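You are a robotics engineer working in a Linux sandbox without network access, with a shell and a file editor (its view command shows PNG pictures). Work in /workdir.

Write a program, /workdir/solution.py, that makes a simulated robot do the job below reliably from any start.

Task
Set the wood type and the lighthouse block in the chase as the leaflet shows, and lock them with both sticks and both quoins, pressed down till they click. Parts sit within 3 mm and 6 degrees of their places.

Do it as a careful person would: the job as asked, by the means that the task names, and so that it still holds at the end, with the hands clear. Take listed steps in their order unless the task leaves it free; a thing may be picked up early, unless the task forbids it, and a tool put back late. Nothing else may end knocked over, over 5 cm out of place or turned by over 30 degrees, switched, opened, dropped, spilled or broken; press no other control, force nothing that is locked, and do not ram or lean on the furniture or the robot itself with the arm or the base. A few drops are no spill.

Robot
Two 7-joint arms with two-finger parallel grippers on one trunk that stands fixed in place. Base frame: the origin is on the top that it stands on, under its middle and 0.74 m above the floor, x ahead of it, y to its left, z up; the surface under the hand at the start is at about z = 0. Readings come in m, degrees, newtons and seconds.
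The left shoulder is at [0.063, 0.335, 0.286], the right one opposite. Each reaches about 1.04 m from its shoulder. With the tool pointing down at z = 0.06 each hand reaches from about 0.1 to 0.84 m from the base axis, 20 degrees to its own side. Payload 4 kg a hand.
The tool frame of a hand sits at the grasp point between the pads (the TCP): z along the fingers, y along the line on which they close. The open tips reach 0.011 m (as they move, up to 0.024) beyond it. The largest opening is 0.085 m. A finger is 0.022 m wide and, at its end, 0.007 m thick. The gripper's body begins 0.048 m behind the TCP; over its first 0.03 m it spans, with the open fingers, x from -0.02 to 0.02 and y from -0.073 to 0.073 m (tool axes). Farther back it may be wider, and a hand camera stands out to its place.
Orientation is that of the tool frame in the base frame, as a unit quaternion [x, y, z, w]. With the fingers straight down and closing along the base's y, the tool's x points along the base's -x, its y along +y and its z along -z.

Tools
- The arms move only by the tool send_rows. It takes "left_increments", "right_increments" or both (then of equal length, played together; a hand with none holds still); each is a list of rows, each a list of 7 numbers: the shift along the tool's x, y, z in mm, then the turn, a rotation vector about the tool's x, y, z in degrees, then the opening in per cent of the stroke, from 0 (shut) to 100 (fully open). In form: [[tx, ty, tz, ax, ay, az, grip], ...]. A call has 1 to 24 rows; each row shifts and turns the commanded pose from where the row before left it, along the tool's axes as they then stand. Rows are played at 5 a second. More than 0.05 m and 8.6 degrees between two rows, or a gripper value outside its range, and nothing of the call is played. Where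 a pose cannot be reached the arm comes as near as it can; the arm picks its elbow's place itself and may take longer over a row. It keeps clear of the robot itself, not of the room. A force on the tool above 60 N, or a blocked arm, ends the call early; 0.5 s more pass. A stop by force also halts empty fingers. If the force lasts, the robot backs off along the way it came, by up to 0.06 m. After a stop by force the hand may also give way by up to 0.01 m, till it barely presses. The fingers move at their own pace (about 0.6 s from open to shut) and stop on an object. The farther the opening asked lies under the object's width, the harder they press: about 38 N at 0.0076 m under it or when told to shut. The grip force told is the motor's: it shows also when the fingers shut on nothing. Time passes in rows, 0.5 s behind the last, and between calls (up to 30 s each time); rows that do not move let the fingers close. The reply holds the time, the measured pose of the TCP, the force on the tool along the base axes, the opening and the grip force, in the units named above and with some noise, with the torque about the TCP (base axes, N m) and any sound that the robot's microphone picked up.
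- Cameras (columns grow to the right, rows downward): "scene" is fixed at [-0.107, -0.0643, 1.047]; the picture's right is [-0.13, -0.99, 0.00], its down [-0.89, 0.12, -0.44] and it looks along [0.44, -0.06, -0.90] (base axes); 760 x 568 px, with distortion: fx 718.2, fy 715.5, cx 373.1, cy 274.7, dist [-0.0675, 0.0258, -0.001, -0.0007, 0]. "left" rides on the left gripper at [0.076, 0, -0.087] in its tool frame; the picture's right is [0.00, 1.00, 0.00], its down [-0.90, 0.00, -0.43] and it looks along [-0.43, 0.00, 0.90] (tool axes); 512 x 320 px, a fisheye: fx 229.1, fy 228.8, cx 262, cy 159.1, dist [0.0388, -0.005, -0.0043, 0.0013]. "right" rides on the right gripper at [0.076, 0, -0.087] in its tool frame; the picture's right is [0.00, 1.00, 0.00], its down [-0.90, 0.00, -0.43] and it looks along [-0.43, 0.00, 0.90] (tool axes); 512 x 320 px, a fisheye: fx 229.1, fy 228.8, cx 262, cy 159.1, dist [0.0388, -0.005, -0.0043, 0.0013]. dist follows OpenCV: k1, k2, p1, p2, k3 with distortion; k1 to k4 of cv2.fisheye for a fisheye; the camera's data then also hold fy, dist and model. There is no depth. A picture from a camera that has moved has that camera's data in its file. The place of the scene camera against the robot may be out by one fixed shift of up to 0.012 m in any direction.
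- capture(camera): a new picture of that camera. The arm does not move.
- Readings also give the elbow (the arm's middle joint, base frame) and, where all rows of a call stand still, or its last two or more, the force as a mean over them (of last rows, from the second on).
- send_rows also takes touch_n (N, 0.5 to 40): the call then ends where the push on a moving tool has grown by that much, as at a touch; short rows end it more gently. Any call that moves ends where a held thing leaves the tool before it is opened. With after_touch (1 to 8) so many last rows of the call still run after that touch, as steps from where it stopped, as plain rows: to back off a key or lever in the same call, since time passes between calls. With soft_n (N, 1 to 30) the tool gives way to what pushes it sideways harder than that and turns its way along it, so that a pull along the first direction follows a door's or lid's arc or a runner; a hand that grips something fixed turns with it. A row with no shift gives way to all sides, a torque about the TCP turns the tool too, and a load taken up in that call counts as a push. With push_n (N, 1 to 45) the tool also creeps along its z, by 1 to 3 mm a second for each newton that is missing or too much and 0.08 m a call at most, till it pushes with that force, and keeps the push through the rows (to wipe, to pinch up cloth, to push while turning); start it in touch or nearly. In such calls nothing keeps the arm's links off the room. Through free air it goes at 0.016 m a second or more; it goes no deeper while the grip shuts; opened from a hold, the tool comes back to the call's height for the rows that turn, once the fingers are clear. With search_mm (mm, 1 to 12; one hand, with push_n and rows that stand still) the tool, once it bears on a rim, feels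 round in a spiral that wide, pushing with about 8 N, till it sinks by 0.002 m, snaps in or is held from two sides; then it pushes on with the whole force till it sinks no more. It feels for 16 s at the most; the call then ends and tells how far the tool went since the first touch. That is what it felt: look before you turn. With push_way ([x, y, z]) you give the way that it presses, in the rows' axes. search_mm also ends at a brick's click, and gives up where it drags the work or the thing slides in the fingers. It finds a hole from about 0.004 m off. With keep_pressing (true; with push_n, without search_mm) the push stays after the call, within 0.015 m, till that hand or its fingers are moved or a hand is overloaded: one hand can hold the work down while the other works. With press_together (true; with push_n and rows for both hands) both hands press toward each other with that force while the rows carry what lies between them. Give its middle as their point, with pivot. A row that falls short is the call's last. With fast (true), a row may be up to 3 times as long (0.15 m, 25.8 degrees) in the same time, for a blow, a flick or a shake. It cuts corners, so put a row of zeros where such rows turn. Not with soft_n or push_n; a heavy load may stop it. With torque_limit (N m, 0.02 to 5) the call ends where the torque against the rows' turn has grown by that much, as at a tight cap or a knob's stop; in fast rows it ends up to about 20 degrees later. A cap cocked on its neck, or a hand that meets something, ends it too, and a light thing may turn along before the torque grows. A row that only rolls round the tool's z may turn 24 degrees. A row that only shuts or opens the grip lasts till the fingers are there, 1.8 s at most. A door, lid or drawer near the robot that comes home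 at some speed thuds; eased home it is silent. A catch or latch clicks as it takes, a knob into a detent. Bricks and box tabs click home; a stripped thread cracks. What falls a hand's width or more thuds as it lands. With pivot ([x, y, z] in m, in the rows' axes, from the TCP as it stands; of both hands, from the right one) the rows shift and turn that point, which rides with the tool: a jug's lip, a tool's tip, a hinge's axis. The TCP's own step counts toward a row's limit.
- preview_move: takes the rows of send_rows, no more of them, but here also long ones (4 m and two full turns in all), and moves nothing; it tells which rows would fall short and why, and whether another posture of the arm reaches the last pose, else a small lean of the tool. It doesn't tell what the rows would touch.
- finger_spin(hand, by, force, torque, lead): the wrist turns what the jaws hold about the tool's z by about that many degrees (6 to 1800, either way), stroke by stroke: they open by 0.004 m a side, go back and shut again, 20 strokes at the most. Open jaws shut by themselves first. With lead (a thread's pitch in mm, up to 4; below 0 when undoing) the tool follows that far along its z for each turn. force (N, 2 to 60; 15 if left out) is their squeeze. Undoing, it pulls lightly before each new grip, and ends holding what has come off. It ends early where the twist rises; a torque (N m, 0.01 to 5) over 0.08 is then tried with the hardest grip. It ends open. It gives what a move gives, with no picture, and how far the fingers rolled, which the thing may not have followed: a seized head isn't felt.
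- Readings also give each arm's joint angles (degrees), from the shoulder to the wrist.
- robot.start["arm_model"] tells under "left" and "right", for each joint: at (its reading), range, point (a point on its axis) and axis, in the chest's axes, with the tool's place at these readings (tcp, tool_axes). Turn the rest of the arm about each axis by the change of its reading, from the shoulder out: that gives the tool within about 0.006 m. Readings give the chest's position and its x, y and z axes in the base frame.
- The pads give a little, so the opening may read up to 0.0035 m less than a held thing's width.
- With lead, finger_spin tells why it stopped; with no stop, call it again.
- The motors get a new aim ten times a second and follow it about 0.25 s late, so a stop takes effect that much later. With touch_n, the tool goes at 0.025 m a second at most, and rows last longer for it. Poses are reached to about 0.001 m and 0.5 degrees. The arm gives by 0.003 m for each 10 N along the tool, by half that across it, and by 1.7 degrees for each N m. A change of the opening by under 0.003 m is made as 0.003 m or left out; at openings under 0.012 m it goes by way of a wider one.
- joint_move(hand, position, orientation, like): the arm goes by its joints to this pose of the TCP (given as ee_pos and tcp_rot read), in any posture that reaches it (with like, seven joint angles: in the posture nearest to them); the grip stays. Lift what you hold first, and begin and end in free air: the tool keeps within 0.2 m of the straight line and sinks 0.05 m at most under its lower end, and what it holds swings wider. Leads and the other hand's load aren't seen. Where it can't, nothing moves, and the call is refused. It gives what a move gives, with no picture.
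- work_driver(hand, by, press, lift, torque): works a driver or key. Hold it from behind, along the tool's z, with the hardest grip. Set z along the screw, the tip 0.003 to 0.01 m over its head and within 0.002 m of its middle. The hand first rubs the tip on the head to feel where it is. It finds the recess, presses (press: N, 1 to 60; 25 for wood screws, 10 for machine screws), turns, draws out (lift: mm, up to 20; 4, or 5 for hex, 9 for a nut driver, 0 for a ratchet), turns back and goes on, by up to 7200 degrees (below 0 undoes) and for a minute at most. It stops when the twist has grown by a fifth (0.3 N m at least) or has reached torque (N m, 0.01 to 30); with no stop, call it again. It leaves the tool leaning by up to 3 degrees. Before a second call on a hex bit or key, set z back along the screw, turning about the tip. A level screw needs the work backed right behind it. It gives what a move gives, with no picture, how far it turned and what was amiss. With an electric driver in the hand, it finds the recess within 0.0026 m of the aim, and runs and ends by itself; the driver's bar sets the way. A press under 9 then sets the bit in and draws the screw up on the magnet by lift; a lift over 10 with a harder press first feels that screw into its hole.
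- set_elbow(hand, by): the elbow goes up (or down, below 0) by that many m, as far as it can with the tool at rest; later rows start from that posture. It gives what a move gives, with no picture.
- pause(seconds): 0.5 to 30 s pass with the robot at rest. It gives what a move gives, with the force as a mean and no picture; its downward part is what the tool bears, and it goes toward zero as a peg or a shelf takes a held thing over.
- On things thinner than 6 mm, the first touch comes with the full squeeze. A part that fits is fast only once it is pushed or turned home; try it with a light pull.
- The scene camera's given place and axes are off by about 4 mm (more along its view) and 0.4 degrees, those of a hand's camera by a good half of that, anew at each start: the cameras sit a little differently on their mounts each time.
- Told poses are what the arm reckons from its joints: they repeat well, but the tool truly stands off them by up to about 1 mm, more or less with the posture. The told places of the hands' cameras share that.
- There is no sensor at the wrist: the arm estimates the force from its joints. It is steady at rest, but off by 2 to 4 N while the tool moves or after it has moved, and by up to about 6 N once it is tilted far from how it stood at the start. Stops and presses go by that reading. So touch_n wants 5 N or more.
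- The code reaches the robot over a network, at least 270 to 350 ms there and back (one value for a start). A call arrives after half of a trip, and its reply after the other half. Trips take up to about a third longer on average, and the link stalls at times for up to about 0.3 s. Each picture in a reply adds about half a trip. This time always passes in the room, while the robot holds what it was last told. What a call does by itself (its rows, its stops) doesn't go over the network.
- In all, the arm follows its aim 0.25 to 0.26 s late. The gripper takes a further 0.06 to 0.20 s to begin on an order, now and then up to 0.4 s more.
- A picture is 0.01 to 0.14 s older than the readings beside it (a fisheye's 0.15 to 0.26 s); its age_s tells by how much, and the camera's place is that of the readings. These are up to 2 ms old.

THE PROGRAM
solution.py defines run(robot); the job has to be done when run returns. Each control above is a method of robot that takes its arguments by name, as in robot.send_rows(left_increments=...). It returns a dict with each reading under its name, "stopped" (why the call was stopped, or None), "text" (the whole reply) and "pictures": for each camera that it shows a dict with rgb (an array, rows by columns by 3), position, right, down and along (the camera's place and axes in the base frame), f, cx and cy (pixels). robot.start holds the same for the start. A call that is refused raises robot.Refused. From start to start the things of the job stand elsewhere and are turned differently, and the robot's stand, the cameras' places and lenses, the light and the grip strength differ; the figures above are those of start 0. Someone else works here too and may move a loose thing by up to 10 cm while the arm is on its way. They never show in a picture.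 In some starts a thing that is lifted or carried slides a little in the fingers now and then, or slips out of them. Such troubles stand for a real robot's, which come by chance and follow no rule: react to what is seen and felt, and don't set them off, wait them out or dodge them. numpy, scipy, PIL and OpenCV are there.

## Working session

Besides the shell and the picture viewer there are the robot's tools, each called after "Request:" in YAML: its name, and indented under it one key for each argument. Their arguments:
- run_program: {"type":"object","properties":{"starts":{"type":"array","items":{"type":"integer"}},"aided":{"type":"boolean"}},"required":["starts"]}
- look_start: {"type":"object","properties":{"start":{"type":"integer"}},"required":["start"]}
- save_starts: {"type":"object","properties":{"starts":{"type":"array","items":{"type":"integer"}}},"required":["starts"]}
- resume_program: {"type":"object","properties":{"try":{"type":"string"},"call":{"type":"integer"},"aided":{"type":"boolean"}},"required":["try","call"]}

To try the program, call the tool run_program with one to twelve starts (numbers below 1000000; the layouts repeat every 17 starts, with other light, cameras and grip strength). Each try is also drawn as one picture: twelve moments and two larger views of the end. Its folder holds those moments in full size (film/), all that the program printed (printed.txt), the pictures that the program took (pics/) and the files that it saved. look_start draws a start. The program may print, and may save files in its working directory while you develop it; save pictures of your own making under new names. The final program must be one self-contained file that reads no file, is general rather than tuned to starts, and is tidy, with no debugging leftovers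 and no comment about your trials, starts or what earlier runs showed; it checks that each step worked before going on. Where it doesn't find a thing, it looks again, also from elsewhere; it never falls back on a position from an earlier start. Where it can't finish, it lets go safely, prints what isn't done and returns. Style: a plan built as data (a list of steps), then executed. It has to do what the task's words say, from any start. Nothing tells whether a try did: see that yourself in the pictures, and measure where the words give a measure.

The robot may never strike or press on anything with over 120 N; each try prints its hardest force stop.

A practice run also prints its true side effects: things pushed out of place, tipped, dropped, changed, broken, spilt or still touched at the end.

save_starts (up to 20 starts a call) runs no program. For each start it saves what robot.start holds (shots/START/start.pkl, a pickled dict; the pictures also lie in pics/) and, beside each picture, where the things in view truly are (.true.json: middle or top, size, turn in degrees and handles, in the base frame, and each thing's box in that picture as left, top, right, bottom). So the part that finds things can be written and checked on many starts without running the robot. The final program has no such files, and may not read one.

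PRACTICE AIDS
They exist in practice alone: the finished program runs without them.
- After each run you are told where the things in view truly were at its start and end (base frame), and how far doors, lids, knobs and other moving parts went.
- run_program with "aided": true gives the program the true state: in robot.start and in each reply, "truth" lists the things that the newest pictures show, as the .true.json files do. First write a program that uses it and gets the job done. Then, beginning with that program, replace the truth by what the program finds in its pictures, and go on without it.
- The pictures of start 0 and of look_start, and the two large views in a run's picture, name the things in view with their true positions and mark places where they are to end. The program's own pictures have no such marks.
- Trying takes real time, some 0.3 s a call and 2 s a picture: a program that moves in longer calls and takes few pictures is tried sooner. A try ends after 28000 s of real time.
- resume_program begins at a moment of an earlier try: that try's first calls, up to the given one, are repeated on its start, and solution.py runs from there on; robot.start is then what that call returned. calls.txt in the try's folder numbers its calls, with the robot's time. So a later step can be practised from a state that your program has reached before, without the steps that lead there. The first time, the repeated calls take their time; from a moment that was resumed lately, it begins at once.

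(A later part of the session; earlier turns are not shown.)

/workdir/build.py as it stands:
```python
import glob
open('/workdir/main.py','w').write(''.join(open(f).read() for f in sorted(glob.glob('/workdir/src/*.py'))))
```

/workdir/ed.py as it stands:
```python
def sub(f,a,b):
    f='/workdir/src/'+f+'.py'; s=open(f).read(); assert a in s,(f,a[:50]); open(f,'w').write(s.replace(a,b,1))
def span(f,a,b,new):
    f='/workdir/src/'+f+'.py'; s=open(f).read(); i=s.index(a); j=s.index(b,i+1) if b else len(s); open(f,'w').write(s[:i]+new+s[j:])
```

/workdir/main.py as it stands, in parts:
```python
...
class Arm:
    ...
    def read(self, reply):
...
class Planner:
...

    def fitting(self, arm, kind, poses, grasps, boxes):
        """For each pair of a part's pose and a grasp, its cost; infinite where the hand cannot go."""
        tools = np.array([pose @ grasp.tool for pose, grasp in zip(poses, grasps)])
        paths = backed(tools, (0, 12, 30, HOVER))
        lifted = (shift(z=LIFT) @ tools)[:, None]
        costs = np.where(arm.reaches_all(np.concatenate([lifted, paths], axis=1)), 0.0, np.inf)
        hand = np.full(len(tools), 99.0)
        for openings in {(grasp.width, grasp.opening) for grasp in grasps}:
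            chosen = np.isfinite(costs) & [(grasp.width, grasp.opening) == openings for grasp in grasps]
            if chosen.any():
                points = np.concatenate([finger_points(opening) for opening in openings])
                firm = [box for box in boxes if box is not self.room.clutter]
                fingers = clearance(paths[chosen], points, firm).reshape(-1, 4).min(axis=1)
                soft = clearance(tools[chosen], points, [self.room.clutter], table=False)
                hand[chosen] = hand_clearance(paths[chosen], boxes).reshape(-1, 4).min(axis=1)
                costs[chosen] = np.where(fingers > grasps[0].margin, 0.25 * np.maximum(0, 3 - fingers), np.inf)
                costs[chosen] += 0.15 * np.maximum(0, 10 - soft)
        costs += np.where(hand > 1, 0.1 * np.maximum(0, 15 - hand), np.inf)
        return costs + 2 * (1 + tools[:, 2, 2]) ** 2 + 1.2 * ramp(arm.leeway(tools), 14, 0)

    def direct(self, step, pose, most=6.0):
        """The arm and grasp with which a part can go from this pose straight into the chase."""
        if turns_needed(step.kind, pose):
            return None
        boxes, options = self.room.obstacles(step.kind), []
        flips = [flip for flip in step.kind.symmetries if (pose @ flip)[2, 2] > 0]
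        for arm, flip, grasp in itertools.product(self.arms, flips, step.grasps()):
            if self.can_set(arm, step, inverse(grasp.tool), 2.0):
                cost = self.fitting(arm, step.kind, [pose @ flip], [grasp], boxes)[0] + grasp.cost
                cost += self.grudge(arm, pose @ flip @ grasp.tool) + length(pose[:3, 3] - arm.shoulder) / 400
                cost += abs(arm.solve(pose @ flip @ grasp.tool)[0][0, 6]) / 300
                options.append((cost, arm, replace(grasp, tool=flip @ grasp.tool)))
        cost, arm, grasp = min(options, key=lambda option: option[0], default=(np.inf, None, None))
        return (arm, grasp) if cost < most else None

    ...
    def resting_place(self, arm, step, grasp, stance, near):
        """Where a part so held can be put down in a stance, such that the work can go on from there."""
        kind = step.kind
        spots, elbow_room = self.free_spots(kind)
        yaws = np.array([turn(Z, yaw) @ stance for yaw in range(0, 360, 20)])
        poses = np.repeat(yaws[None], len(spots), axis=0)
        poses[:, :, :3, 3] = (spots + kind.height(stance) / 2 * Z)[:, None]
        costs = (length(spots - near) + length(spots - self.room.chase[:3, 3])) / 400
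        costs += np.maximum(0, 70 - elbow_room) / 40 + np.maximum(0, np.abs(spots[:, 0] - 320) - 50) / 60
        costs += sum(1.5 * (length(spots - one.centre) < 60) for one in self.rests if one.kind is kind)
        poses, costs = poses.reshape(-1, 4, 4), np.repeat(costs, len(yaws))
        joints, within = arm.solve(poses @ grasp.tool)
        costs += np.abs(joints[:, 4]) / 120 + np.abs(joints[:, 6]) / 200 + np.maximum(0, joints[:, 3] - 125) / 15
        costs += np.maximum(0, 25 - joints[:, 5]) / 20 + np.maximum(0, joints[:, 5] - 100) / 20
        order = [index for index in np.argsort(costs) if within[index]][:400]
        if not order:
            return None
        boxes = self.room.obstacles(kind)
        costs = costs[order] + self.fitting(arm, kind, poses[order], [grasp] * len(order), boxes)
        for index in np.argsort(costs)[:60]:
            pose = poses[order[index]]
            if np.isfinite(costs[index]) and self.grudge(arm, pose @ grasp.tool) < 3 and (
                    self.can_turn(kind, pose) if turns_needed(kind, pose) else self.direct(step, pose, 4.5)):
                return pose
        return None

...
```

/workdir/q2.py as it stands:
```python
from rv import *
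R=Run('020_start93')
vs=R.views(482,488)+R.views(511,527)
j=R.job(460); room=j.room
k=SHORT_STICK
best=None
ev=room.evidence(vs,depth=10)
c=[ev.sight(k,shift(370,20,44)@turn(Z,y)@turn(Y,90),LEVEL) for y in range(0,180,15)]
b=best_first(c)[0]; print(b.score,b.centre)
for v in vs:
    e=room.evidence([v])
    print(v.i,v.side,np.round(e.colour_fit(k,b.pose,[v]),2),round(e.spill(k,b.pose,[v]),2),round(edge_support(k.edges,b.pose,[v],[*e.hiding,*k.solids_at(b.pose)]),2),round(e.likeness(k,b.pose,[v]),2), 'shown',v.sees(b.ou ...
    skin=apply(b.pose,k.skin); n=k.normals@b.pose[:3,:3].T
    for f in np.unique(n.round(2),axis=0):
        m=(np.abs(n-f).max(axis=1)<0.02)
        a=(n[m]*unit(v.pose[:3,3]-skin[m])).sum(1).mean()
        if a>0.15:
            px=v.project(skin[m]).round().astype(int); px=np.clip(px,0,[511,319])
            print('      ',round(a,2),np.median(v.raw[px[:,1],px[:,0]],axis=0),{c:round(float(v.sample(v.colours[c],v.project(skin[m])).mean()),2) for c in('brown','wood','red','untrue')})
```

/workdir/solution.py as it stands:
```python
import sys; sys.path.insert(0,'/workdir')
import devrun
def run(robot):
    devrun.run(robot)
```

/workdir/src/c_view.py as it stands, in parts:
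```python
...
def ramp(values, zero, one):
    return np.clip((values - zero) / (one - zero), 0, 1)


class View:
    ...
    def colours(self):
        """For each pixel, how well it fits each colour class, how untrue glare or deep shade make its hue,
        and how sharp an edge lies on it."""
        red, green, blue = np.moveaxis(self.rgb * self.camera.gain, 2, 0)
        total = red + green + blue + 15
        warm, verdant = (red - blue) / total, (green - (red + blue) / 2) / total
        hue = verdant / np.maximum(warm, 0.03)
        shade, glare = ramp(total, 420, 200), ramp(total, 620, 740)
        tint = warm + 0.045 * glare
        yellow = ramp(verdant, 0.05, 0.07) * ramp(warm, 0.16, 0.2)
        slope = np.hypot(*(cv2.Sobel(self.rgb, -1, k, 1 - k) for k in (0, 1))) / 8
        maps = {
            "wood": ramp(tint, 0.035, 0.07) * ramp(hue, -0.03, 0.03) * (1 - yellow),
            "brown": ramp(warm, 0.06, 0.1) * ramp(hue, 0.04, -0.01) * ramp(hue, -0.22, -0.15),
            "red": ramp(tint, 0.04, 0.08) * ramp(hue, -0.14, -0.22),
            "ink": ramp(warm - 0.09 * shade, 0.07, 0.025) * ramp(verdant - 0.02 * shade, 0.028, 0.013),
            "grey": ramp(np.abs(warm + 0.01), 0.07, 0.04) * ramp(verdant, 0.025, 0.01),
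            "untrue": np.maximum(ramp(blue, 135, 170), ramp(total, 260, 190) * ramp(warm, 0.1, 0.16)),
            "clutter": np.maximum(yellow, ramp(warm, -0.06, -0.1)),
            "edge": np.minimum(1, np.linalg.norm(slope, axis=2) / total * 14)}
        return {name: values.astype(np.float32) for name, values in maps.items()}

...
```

View /workdir/v/a.png

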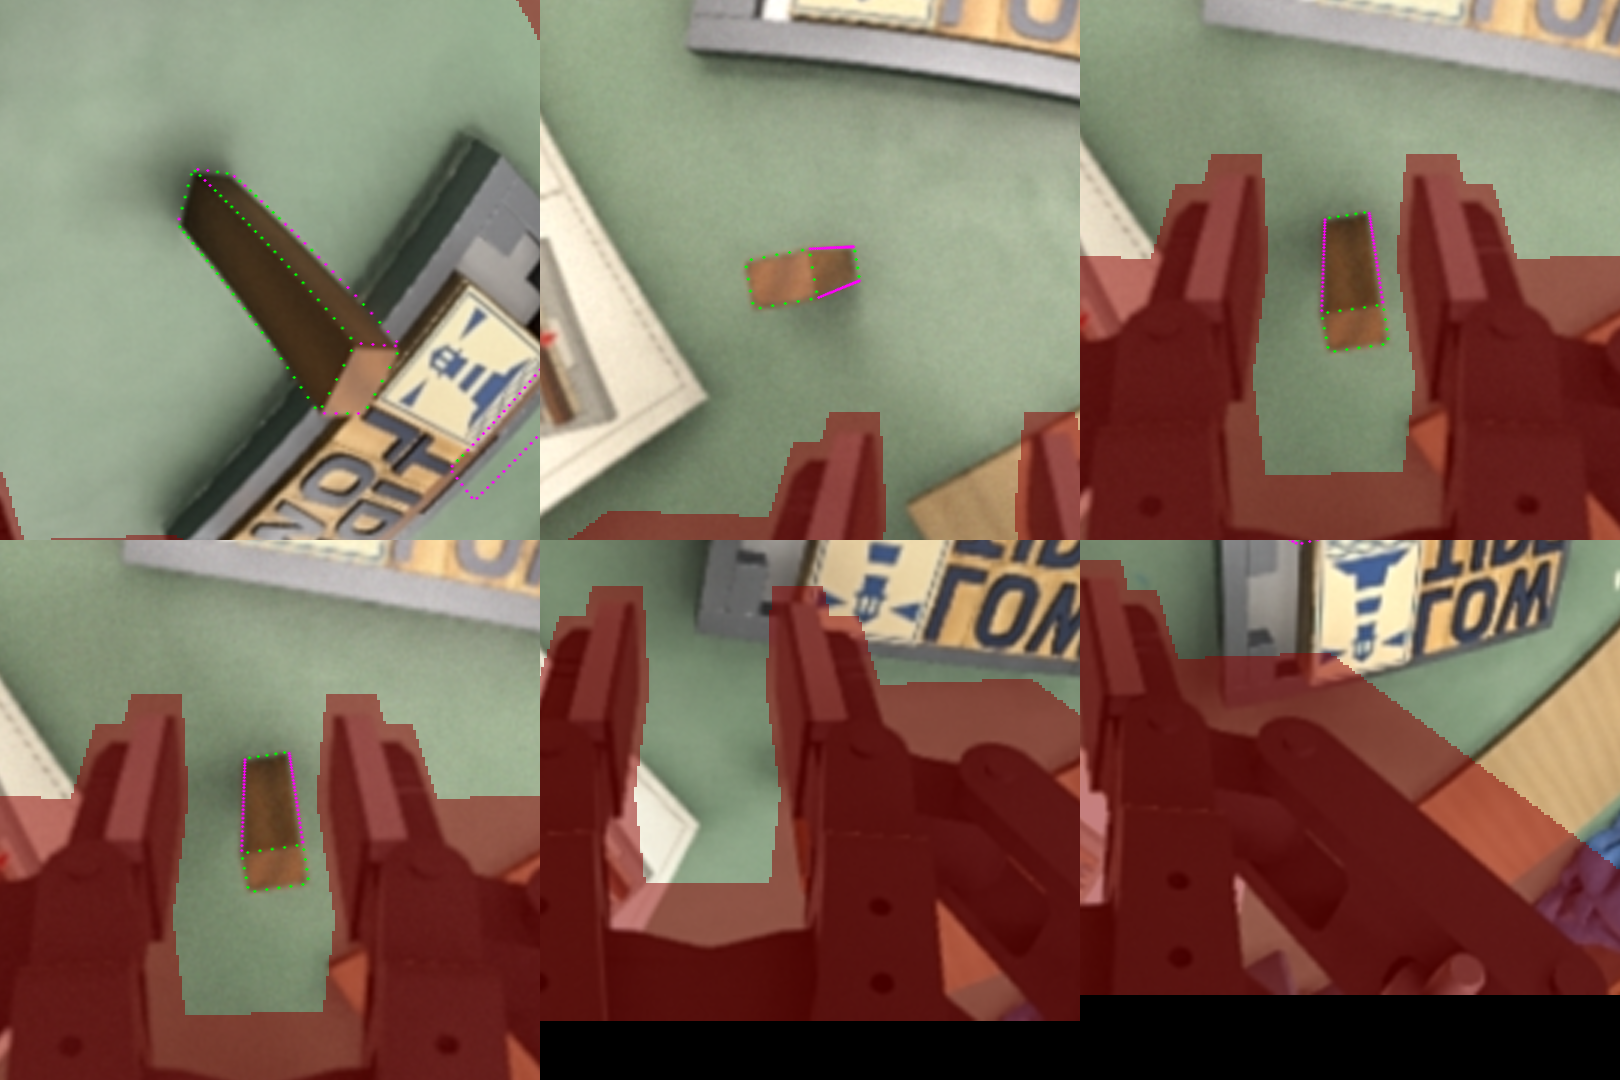

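```bash
cd /workdir; python - <<'E'
from ed import *
sub('c_view','ramp(total, 260, 190)','ramp(total, 290, 220)')
E
python build.py; python q2.py | grep -v '^   '; cat src/a_geom.py src/d_arm.py src/g_steps.py; sed -n 140,245p src/c_view.py
```

```text
0.3964372102883673 [369.89  20.08  44.  ]
484 left [0.86 1.  ] 0.0 0.27 0.2 shown 1.0
486 left [0.75 1.  ] 0.0 0.5 0.28 shown 1.0
488 left [0.8 1. ] 0.0 0.6 0.39 shown 1.0
511 right [0.85 1.  ] 0.0 0.49 0.35 shown 1.0
513 right [0.98 1.  ] 0.0 0.45 0.43 shown 1.0
517 right [0.84 1.  ] 0.0 0.31 0.22 shown 1.0
519 right [0.86 1.  ] 0.0 0.59 0.44 shown 1.0
522 right [0.83 1.  ] 0.0 0.59 0.41 shown 1.0
524 right [0.96 1.  ] 0.0 0.58 0.54 shown 1.0
527 right [0.53 1.  ] 0.0 0.6 0.17 shown 1.0
"""Set wood type and a lighthouse block in a chase and lock the forme with sticks and quoins.

Lengths are in millimetres, angles in degrees, poses are 4 x 4 matrices in the base frame.
"""
import itertools
from contextlib import contextmanager, suppress
from dataclasses import dataclass, field, replace
from functools import cache, cached_property

import cv2
import numpy as np
from scipy import fft, ndimage
from scipy.spatial.transform import Rotation


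# ---------------------------------------------------------------------------------------------
# Geometry
# ---------------------------------------------------------------------------------------------

X, Y, Z = np.eye(3)


def frame(rotation=None, origin=(0, 0, 0)):
    pose = np.eye(4)
    if rotation is not None:
        pose[:3, :3] = rotation
    pose[:3, 3] = origin
    return pose


def shift(x=0.0, y=0.0, z=0.0):
    return frame(None, (x, y, z))


def rotation_of(vector):
    """Rotation matrix of a rotation vector given in radians."""
    return cv2.Rodrigues(np.asarray(vector, float))[0]


def vector_of(rotation):
    return Rotation.from_matrix(rotation).as_rotvec()


def turn(axis, degrees):
    return frame(rotation_of(np.asarray(axis, float) * np.radians(degrees)))


def inverse(pose):
    return frame(pose[:3, :3].T, -pose[:3, :3].T @ pose[:3, 3])


def apply(pose, points):
    return np.asarray(points, float) @ pose[:3, :3].T + pose[:3, 3]


def moved(pose, offset):
    """The pose shifted along the base axes."""
    return frame(pose[:3, :3], pose[:3, 3] + offset)


def yaw_of(pose):
    return np.degrees(np.arctan2(pose[1, 0], pose[0, 0]))


def gap(a, b):
    """Distance and angle between two poses."""
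    cosine = (np.trace(a[:3, :3].T @ b[:3, :3]) - 1) / 2
    return np.linalg.norm(a[:3, 3] - b[:3, 3]), np.degrees(np.arccos(np.clip(cosine, -1, 1)))


def between(a, b, share):
    rotation = a[:3, :3] @ rotation_of(share * vector_of(a[:3, :3].T @ b[:3, :3]))
    return frame(rotation, a[:3, 3] + share * (b[:3, 3] - a[:3, 3]))


def length(vectors):
    return np.sqrt(np.einsum("...i,...i", vectors, vectors))


def largest(vectors):
    return np.maximum(np.maximum(vectors[..., 0], vectors[..., 1]), vectors[..., 2])


def unit(vectors):
    return vectors / (length(vectors)[..., None] + 1e-12)


def lean_of(pose):
    """How far a box at this pose is from resting flat on one of its faces."""
    return np.degrees(np.arccos(min(1.0, np.abs(pose[2, :3]).max())))


def levelled(pose):
    """The nearest pose in which a box rests flat."""
    axis = np.abs(pose[2, :3]).argmax()
    up = pose[:3, axis] * np.sign(pose[2, axis])
    return frame(rotation_of(unit(np.cross(up, Z)) * np.radians(lean_of(pose))) @ pose[:3, :3], pose[:3, 3])


def corners(low, high):
    return np.array(list(itertools.product(*zip(low, high))), float)


def upright_tool(yaw, pitch=0.0):
    """Tool pointing down; at yaw 0 its camera is on the -x side, and pitch raises the camera."""
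    return turn(Z, yaw) @ frame(np.diag([-1.0, 1.0, -1.0])) @ turn(Y, pitch)


@dataclass
class Box:
    pose: np.ndarray
    half: np.ndarray

    @classmethod
    def spanning(cls, low, high, pose=np.eye(4)):
        low, high = np.array(low, float), np.array(high, float)
        return cls(pose @ shift(*(low + high) / 2), (high - low) / 2)

    @property
    def top(self):
        return self.pose[2, 3] + np.abs(self.pose[2, :3]) @ self.half

    def distance(self, points):
        over = np.abs((points - self.pose[:3, 3]) @ self.pose[:3, :3]) - self.half
        return length(np.maximum(over, 0)) + np.minimum(largest(over), 0)

    def blocks(self, eye, points):
        """Whether the box stands between the eye and each point."""
        start = (eye - self.pose[:3, 3]) @ self.pose[:3, :3]
        way = (points - eye) @ self.pose[:3, :3] + 1e-9
        near, far = (-self.half - start) / way, (self.half - start) / way
        enter, leave = largest(np.minimum(near, far)), -largest(-np.maximum(near, far))
        return (enter < leave) & (leave > 0) & (enter < 1 - 1.0 / length(way))


class Post(Box):
    """The upright cylinder that fits into a box."""

    def distance(self, points):
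        local = points - self.pose[:3, 3]
        over = np.stack([length(local[..., :2]), np.abs(local[..., 2])], axis=-1) - self.half[1:]
        return length(np.maximum(over, 0)) + np.minimum(over.max(axis=-1), 0)

    def blocks(self, eye, points):
        return Box(self.pose, self.half * (0.8, 0.8, 1)).blocks(eye, points)


def placed(pose, boxes):
    return [Box(pose @ box.pose, box.half) for box in boxes]


class Setback(Exception):
    """Something did not go as planned; the step has to look again and start over."""


# ---------------------------------------------------------------------------------------------
# Arms
# ---------------------------------------------------------------------------------------------

STROKE = 85.0
STIFFNESS = 2.1  # newtons for each millimetre that a tool is held back from its aim
JOINT_LOW = np.array([-150, -60, -1, 12, -165, 7, -167])
JOINT_HIGH = np.array([150, 115, 1, 143, 165, 112, 167])


def tip_reach(opening):
    """How far the fingertips stand beyond the TCP; they swing on parallel links."""
    return np.sqrt(57.15 ** 2 - (opening / 2 - 5.5) ** 2) - 32.85


class Arm:
    """One arm, kept in the posture with its elbow straight up."""

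    def __init__(self, robot, side):
        self.robot, self.side = robot, side
        model = robot.start["arm_model"][side]
        points = np.array(model["point"]) * 1000
        chest = np.array(robot.start["chest position"]) * 1000
        self.shoulder = chest + (points[0, 0], points[0, 1], points[1, 2])
        self.upper = np.linalg.norm(points[3] - points[1])
        self.fore = np.linalg.norm(points[5] - points[3])
        self.hand = np.linalg.norm(np.array(model["tcp"]) * 1000 - points[5])
        self.sense = np.sign(model["axis"][0][2])
        self.opening = STROKE
        self.clicks = 0
        self.read(robot.start)
        self.aim = self.pose
        self.camera = Camera(self.pose, robot.start["pictures"][side])
        self.lens = View(robot.start["pictures"][side], self.camera)
        self.outward = np.sign(self.shoulder[1])
        self.park = shift(200, 590 * self.outward, 310) @ upright_tool(120 * self.outward)
        self.held = None

    def read(self, reply):
        side = self.side
        self.clicks += str(reply.get("heard")).count("snap")
        self.pose = frame(Rotation.from_quat(reply[side + "_tcp_rot"]).as_matrix(),
                          np.array(reply[side + "_ee_pos"]) * 1000)
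        self.joints = np.array(reply[side + "_joint angles"])
        self.force = np.array(reply[side + "_wrist_force"])
        self.width = reply[side + "_grip_width"] * 1000

    def solve(self, poses):
        """Joint angles for a stack of tool poses, and whether each lies within the limits."""
        poses = np.asarray(poses).reshape(-1, 4, 4)
        wrist = poses[:, :3, 3] - self.hand * poses[:, :3, 2] - self.shoulder
        reach = np.linalg.norm(wrist, axis=1)
        bend = (reach ** 2 - self.upper ** 2 - self.fore ** 2) / (2 * self.upper * self.fore)
        elbow = np.arccos(np.clip(bend, -1, 1))
        heading = np.arctan2(wrist[:, 1], wrist[:, 0])
        lift = np.arccos(wrist[:, 2] / reach) - np.arctan2(
            self.fore * np.sin(elbow), self.upper + self.fore * np.cos(elbow))
        forearm = Rotation.from_euler("ZY", np.c_[heading, lift + elbow]).as_matrix()
        rest = forearm.transpose(0, 2, 1) @ poses[:, :3, :3] * (-1, -1, 1)
        joints = np.degrees(np.c_[
            self.sense * heading, lift, 0 * lift, elbow,
            -self.sense * np.arctan2(rest[:, 1, 2], rest[:, 0, 2]),
            np.arccos(np.clip(rest[:, 2, 2], -1, 1)),
            -self.sense * np.arctan2(rest[:, 2, 1], -rest[:, 2, 0])])
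        return joints, ((joints >= JOINT_LOW) & (joints <= JOINT_HIGH)).all(axis=1)

    def leeway(self, poses):
        """For each tool pose, the degrees that are left to the joint nearest to its limit."""
        joints = np.delete(self.solve(poses)[0], 2, axis=1)
        return np.minimum(joints - np.delete(JOINT_LOW, 2), np.delete(JOINT_HIGH, 2) - joints).min(axis=1)

    def reaches_all(self, paths):
        """For paths of equal length, whether the arm can follow each without a joint wrapping round."""
        joints, within = self.solve(paths)
        steps = np.abs(np.diff(joints.reshape(*paths.shape[:2], 7), axis=1))
        return within.reshape(paths.shape[:2]).all(axis=1) & (steps < 100).all(axis=(1, 2))

    def reaches(self, poses):
        return self.reaches_all(np.array([poses]))[0]

    def forward(self, joints):
        return (frame(None, self.shoulder) @ turn(Z, self.sense * joints[0]) @ turn(Y, joints[1])
                @ shift(z=self.upper) @ turn(Y, joints[3]) @ shift(z=self.fore)
                @ turn(Z, -self.sense * joints[4]) @ turn(Y, joints[5])
                @ turn(Z, 180 - self.sense * joints[6]) @ shift(z=self.hand))

    def swing(self, start, goal):
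        """Poses from start to goal, even in the joints and never lower than the straight line."""
        (first, last), _ = self.solve([start, goal])
        count = max(2, int(np.abs(last - first).max() / 8) + 1)
        path = []
        for share in np.arange(1, count) / count:
            pose = self.forward(first + share * (last - first))
            pose[2, 3] = max(pose[2, 3], start[2, 3] + share * (goal[2, 3] - start[2, 3]))
            path.append(pose)
        return path + [goal]

    def stand_off(self, pose, floor, ahead, radius):
        """The pose raised to a height, taken ahead to some x and drawn in to a radius, as far as the joints allow."""
        out = moved(pose, np.maximum(0, (ahead - pose[0, 3], 0, floor - pose[2, 3])))
        wrist = out[:3, 3] - self.hand * out[:3, 2] - self.shoulder
        radius = min(radius, np.sqrt(max(0, (0.98 * (self.upper + self.fore)) ** 2 - wrist[2] ** 2)))
        level = wrist * (1, 1, 0)
        joints, _ = self.solve([pose, moved(out, -unit(level) * max(0, length(level) - radius))])
        return self.forward(np.clip(np.unwrap(joints, period=360, axis=0)[1], JOINT_LOW + 1, JOINT_HIGH - 1))

    def row(self, before, after):
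        step = inverse(before) @ after
        values = [*step[:3, 3], *np.degrees(vector_of(step[:3, :3])), self.opening / STROKE * 100]
        return [float(value) for value in values]

    def call(self, control, **arguments):
        try:
            return getattr(self.robot, control)(**arguments)
        except self.robot.Refused as refusal:
            raise Setback(f"the {self.side} arm refused: {refusal}") from refusal

    def send(self, rows, **options):
        """Play rows. Returns why the arm stopped early, if it did."""
        reply = self.call("send_rows", **{self.side + "_increments": rows}, **options)
        self.read(reply)
        return reply["stopped"]

    def stay(self, rows, **options):
        return self.send([self.row(self.aim, self.aim)] * rows, **options)

    def follow(self, path, step=45.0, angle=8.2, rest=0, **options):
        """Move through the poses in straight pieces, in rows of one length or of one for each piece.

        Returns why the arm stopped early, if it did. A rest in free air shows where it truly aims.
        """
        marks = [self.aim]
        for goal, stride in zip(path, np.broadcast_to(step, len(path))):
            start = marks[-1]
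            distance, degrees = gap(start, goal)
            count = max(1, int(np.ceil(max(distance / stride, degrees / angle))))
            marks += [between(start, goal, (k + 1) / count) for k in range(count)]
        marks += marks[-1:] * rest
        rows = [self.row(a, b) for a, b in zip(marks, marks[1:])]
        for first in range(0, len(rows), 24):
            stopped = self.send(rows[first:first + 24], **options)
            if stopped:
                line = [between(a, b, share) for a, b in zip(marks, marks[1:]) for share in np.arange(0, 1, 0.1)]
                nearest = min(line, key=lambda pose: sum(gap(pose, self.pose)))
                self.aim = nearest if "row's line" in stopped else self.pose
                return stopped
        distance, degrees = gap(self.pose, marks[-1])
        if distance > 15 or degrees > 5:
            self.aim = self.pose
            return "the arm fell short"
        self.aim = between(marks[-1], self.pose, 0 if not rest else 0.5 if distance < 2 else 1)
        return None

    def move(self, path, **options):
        stopped = self.follow(path, **options)
        if stopped:
            raise Setback(f"the {self.side} arm was stopped: {stopped}")

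    def look(self):
        """A picture of the hand's camera; the arm has to be at rest."""
        picture = self.call("capture", camera=self.side)["pictures"][self.side]
        self.camera.refine_rig(self.pose, picture)
        view = View(picture, self.camera)
        view.hide_gripper(self.width)
        return view

    def shown(self, tools, points):
        """For each tool pose, the share of the points that the camera would show from there."""
        self.lens.hide_gripper(self.opening)
        local = (points - tools[:, None, :3, 3]) @ tools[:, :3, :3]
        return self.lens.sees(apply(self.lens.tool, local)).mean(axis=1)

    def fingers(self, opening):
        self.opening = float(np.clip(opening, 0, STROKE))
        self.stay(1)

    def unfold(self, goal):
        """Go to a pose high in free air by the joints, taking up the elbow-up posture."""
        self.read(self.call("joint_move", hand=self.side, position=(goal[:3, 3] / 1000).tolist(),
                            orientation=Rotation.from_matrix(goal[:3, :3]).as_quat().tolist(),
                            like=self.solve(goal)[0][0].tolist()))
        self.aim = self.pose


# ---------------------------------------------------------------------------------------------
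# The plan
# ---------------------------------------------------------------------------------------------

@dataclass
class Move:
    """A pose on a part's way in: an offset from its place in its own axes, and a tilt about the foot
    of its left end. With "feel", the part goes on in that direction till it touches."""
    offset: tuple
    tilt: float = 0.0
    feel: np.ndarray = None


@dataclass
class Step:
    """How one part goes in.

    The fingers close along the part's axis "across", with their tips one of "depths" under its top.
    "finish" is what the fingertips do once they have let go.
    """
    kind: Kind
    across: np.ndarray
    depths: tuple
    way_in: list
    finish: str

    def grasps(self):
        reach = self.kind.half[:2] @ (1 - self.across[:2])
        return [replace(grasp_of(self.kind, side * self.across, -Z, 0, aside * reach, depth - self.kind.half[2], spare),
                        cost=0.5 * rank + (spare < 10) + 2 * abs(aside))
                for side in (1, -1) for rank, depth in enumerate(self.depths) for spare in (14, 7)
                for aside in ((0, -0.3, 0.3, -0.6, 0.6) if reach > 40 else (0,))]

    def entry(self):
        """The poses of the part on its way in, in the chase's frame."""
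        foot = shift(-self.kind.half[0], 0, -self.kind.half[2])
        return [self.kind.place @ shift(*move.offset) @ foot @ turn(Y, -move.tilt) @ inverse(foot)
                for move in self.way_in]


def type_step(kind, depths, aside, slack):
    """Type is stood a finger's room to the right of its place, lined up, and then pushed home."""
    return Step(kind, X, depths, [
        Move((aside, -3.5, 27)), Move((aside, -3.5, 0), feel=-Z), Move((aside, -3.5, 1.2)),
        Move((aside, 0, 1.2), feel=Y), Move((aside, -slack, 0.8))], "push")


def lock_step(kind, depth, meets, leans, last_height, finish):
    """A stick or quoin is rested on the rim, led up till it meets its neighbour, dipped in at one end
    and levelled, while it leans on the neighbour and on the wall at that end."""
    rim, tilt = WALL - FLOOR, np.degrees(7 / kind.size[0])
    return Step(kind, Y, (depth,), [
        Move((5, -6, 27)), Move((5, -6, rim), feel=-Z), Move((5, -6, rim + 1.8)),
        Move((5, meets, rim + 1.8), feel=Y), Move((5, leans, rim + 1.8)), Move((5, leans, rim - 4), tilt),
        Move((0, leans, rim - 4), tilt, feel=-X), Move((-2, leans, rim - 4), tilt), Move((-2, leans, rim - 4)),
        Move((-0.7, 0.3, last_height))], finish)


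PLAN = [
    *(type_step(kind, (18, 14, 11), 16.5, 0) for kind in (LETTER_W, LETTER_O, LETTER_L)),
    *(type_step(kind, (18, 14, 11), 16.5, 1.3) for kind in (LETTER_E, LETTER_D, LETTER_I, LETTER_T)),
    type_step(LIGHTHOUSE, (7,), 12.5, 0.5),
    lock_step(LONG_STICK, 5, 0, 1, 10.5, "press"),
    lock_step(SHORT_STICK, 5, 0, 1, 10.5, "press"),
    lock_step(LONG_QUOIN, 8, 1.7, 0.5, 8, "click"),
    lock_step(SHORT_QUOIN, 8, 1.7, 0.5, 8, "click"),
]
STEP_OF = {step.kind: step for step in PLAN}
    index = np.nonzero(np.where(edges.inked, facing.min(axis=1), facing.max(axis=1)) > 0.12)[0]
    index = index[view.sees(points[index], boxes)]
    points, facing, inked = points[index], facing[index], edges.inked[index]
    pixels = view.project(points)
    steps = view.project(points[:, None] + 0.1 * np.eye(3)) * 10 - pixels[:, None] * 10
    tangent = np.einsum("nj,njk->nk", edges.along[index] @ pose[:3, :3].T, steps)
    scale, tangent = length(tangent), unit(tangent)
    normal = tangent[:, ::-1] * (-1, 1)
    offsets = np.arange(-reach - 1.5, reach + 1.6, 0.5)
    grid = (pixels[:, None, None] + offsets[:, None, None] * normal[:, None, None]
            + np.array([-0.8, 0.8])[:, None] * tangent[:, None, None])
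    samples = view.sample(view.rgb, grid)
    profile = (samples[:, :, 0] + samples[:, :, 1]) / 2
    open_view = view.sample(view.free, grid[:, :, 0]) > 0
    rise, grey = profile[:, 3:] - profile[:, :-3], profile @ np.full(3, 1 / 3, np.float32)
    variance = length(rise) ** 2 / 3 - (grey[:, 3:] - grey[:, :-3]) ** 2
    strength = np.sqrt(np.abs(length(rise) ** 2 / 3 + 4 * variance)) / (grey.mean(axis=1)[:, None] + 25)
    warmth = (profile[..., 0] - profile[..., 2]) / (3 * grey + 30)
    warming = warmth[:, 3:] - warmth[:, :-3]
    strength *= np.where(inked[:, None], np.clip(warming / 0.03, 0, 1), 1)
    strength *= open_view[:, 3:] & open_view[:, :-3]
    places = (offsets[3:] + offsets[:-3]) / 2
    before, middle, after = strength[:, :-2], strength[:, 1:-1], strength[:, 2:]
    peaks = (middle >= before) & (middle > after)
    merit = peaks * middle / (middle + 0.1) * np.exp(-0.5 * (places[1:-1] / (0.8 * reach)) ** 2)
    best = np.arange(len(index)), merit.argmax(axis=1)
    curve = np.minimum(before[best] - 2 * middle[best] + after[best], -1e-6)
    misfit = places[1:-1][best[1]] + np.clip(0.25 * (before[best] - after[best]) / curve, -0.3, 0.3)
    weight = peaks[best] * middle[best] ** 2 / (middle[best] ** 2 + 0.06 ** 2)
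    grazing = (facing.min(axis=1) > 0) & (facing.min(axis=1) < 0.15) & ~inked
    weight *= np.where(grazing, 0.3, 1) * np.clip(scale / 1.2, 0.1, 1)
    return Matches(points, np.einsum("njk,nk->nj", steps, normal), misfit, weight, index)


def twist_rows(found, about):
    """How the misfits change with a shift and a turn (in degrees) in the axes of a frame."""
    slopes = found.slopes @ about[:3, :3]
    arms = (found.points - about[:3, 3]) @ about[:3, :3]
    return np.c_[slopes, np.radians(np.cross(arms, slopes))]


def twisted(twist):
    return frame(rotation_of(np.radians(twist[3:])), twist[:3])


def robust_solve(rows, misfit, weight, sigma, drift, scale):
    """Least squares that discounts outliers and holds the total change (drift) near zero."""
    change = np.zeros(rows.shape[1])
    stiffness = 1 / np.square(sigma)
    for _ in range(3):
        trust = weight / (1 + ((misfit - rows @ change) / scale) ** 2) ** 2 / scale ** 2
        change = np.linalg.solve(rows.T @ (rows * trust[:, None]) + np.diag(stiffness),
                                 rows.T @ (trust * misfit) - stiffness * drift)
    return change


FREE = (6, 6, 3, 6, 6, 10)
LEVEL = (6, 6, 0.02, 0.02, 0.02, 10)


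def fit(edges, pose, views, sigma=FREE, reaches=(5, 4, 3, 2, 2), boxes=(), solids=(), axes=np.eye(3)):
    """Move a model till its edges lie on those in the pictures; sigma says how far it may go."""
    drift = np.zeros(6)
    for reach in reaches:
        about = frame(axes, pose[:3, 3])
        hiding = [*boxes, *placed(pose, solids)]
        found = [match(edges, pose, view, reach, hiding) for view in views]
        change = robust_solve(np.concatenate([twist_rows(one, about) for one in found]),
                              np.concatenate([one.misfit for one in found]),
                              np.concatenate([one.weight for one in found]),
                              sigma, drift, 0.6 * reach)
        drift += change
        pose = about @ twisted(change) @ inverse(about) @ pose
    return pose


def edge_support(edges, pose, views, boxes=()):
    """The share of the visible model edges that the pictures show; less where few are visible."""
    found = [match(edges, pose, view, 2, boxes) for view in views]
    support = np.concatenate([np.minimum(1, one.weight * 1.5) / (1 + (one.misfit / 0.9) ** 4)
                              for one in found])
    return support.sum() / (len(support) + 11)


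def calibrate(camera, edges, pose, views, solids):
    """Find the camera's true seat together with the level pose of a model seen from all sides."""
    sigma = np.array([8, 8, 1.0, 0.05, 0.05, 10, 3, 3, 3, 0.5, 0.5, 0.5])
    drift = np.zeros(12)
    for reach in (7, 6, 5, 4, 3, 2, 2, 2):
        about = frame(None, pose[:3, 3])
        hiding = placed(pose, solids)
        found = [match(edges, pose, view, reach, hiding) for view in views]
        rows = [np.c_[twist_rows(one, about), -twist_rows(one, view.pose)]
                for one, view in zip(found, views)]
        change = robust_solve(np.concatenate(rows), np.concatenate([one.misfit for one in found]),
                              np.concatenate([one.weight for one in found]) / 20,
                              sigma, drift, 0.6 * reach)
        drift += change
        pose = about @ twisted(change[:6]) @ inverse(about) @ pose
        camera.mount = camera.mount @ twisted(change[6:])
    return pose
```

```bash
cd /workdir; python - <<'E'
import ast,re,collections
s=open('main.py').read(); t=ast.parse(s)
words=collections.Counter(re.findall(r'[A-Za-z_]\w*',s))
defs=set()
for n in ast.walk(t):
    if isinstance(n,(ast.FunctionDef,ast.ClassDef)): defs.add(n.name)
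    if isinstance(n,ast.Name) and isinstance(n.ctx,ast.Store): defs.add(n.id)
    if isinstance(n,ast.Attribute) and isinstance(n.ctx,ast.Store): defs.add(n.attr)
    if isinstance(n,(ast.Import,ast.ImportFrom)): defs|={a.asname or a.name for a in n.names}
print('once:',[d for d in defs if words[d]<2])
for f in ast.walk(t):
    if isinstance(f,ast.FunctionDef):
        st={n.id for n in ast.walk(f) if isinstance(n,ast.Name) and isinstance(n.ctx,ast.Store)}|{a.arg for a in f.args.args}
        ld={n.id for n in ast.walk(f) if isinstance(n,ast.Name) and isinstance(n.ctx,ast.Load)}
        u=st-ld-{'_','self'}
        if u: print(f.name,u)
print('long:',[i+1 for i,l in enumerate(s.split('\n')) if len(l)>120])
print([l for l in s.split('\n') if re.search(r'open\(|truth|pickle|trial|earlier run|debug',l)])
E
grep -n '^ *#' main.py | grep -v -- '----' ; mkdir -p bak021; cp -r src main.py bak021/; cp main.py solution.py; rm -f faults.txt
```

```text
once: ['__post_init__', 'run', '__add__']
fitting {'kind'}
long: []
['            trials = [moved(pose, side * 5 * ray) for side in (-1, 0, 1)]', '                trials += [pose @ turn(np.eye(3)[axis], side * angle) for side in (-1, 1)]', '                trials.append(pose @ turn(X, 180))', '                tries += self.resting(kind, trials[-1])', '            best = best_first(tries + [self.sight(kind, trial) for trial in trials])[0]']
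17:# Geometry
157:# Models of the chase and the parts
211:# The chase's frame lies on the table under its middle; x runs along the lines of type, y up the forme.
367:# Pictures and model fitting
607:# Finding things
877:# Arms
1061:# The room
1067:# Spheres (x, y, z, radius) in the tool frame: linkage, housing, camera and wrist.
1111:# The camera pole with its foot and bracket, and the columns of the arms.
1195:# Planning of looks, grasps and routes
1201:# Ways round things: the rise, the least x and the greatest radius at the two ends of a route.
1519:# The plan
1589:# Doing the job
1607:    # Moving about
1667:    # Finding things
1825:    # Taking and putting down
1912:    # Working in the chase
2051:    # The steps
```

```bash
cd /workdir; sed -i 's/def fitting(self, arm, kind, poses/def fitting(self, arm, poses/; s/self.fitting(arm, step.kind, /self.fitting(arm, /; s/self.fitting(arm, kind, /self.fitting(arm, /' src/f_plan.py; grep -n 'fitting(' src/*.py; python build.py; timeout 500 python syn.py 200 203 0 2>&1 | tail -12; cp -r src main.py bak021/; cp main.py solution.py; cmp main.py solution.py && echo same
```

```text
src/f_plan.py:156:    def fitting(self, arm, poses, grasps, boxes):
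src/f_plan.py:184:                cost = self.fitting(arm, [pose @ flip], [grasp], boxes)[0] + grasp.cost
src/f_plan.py:232:        costs = costs[order] + self.fitting(arm, poses[order], [grasp] * len(order), boxes)
src/f_plan.py:246:            self.fitting(arm, [pose] * len(grasps), grasps, self.room.obstacles(kind)).min() < 1.5
src/f_plan.py:258:            costs = self.fitting(arm, [pose] * len(grasps), grasps, self.room.obstacles(kind))
200 OK [0. 0.] [269. -89.] 10 picks 17 22s []
201 OK [ 0. 50.] [277. -40.] -126 picks 20 24s []
202 OK [  0. -50.] [ 250. -145.] 23 picks 17 14s []
same
```

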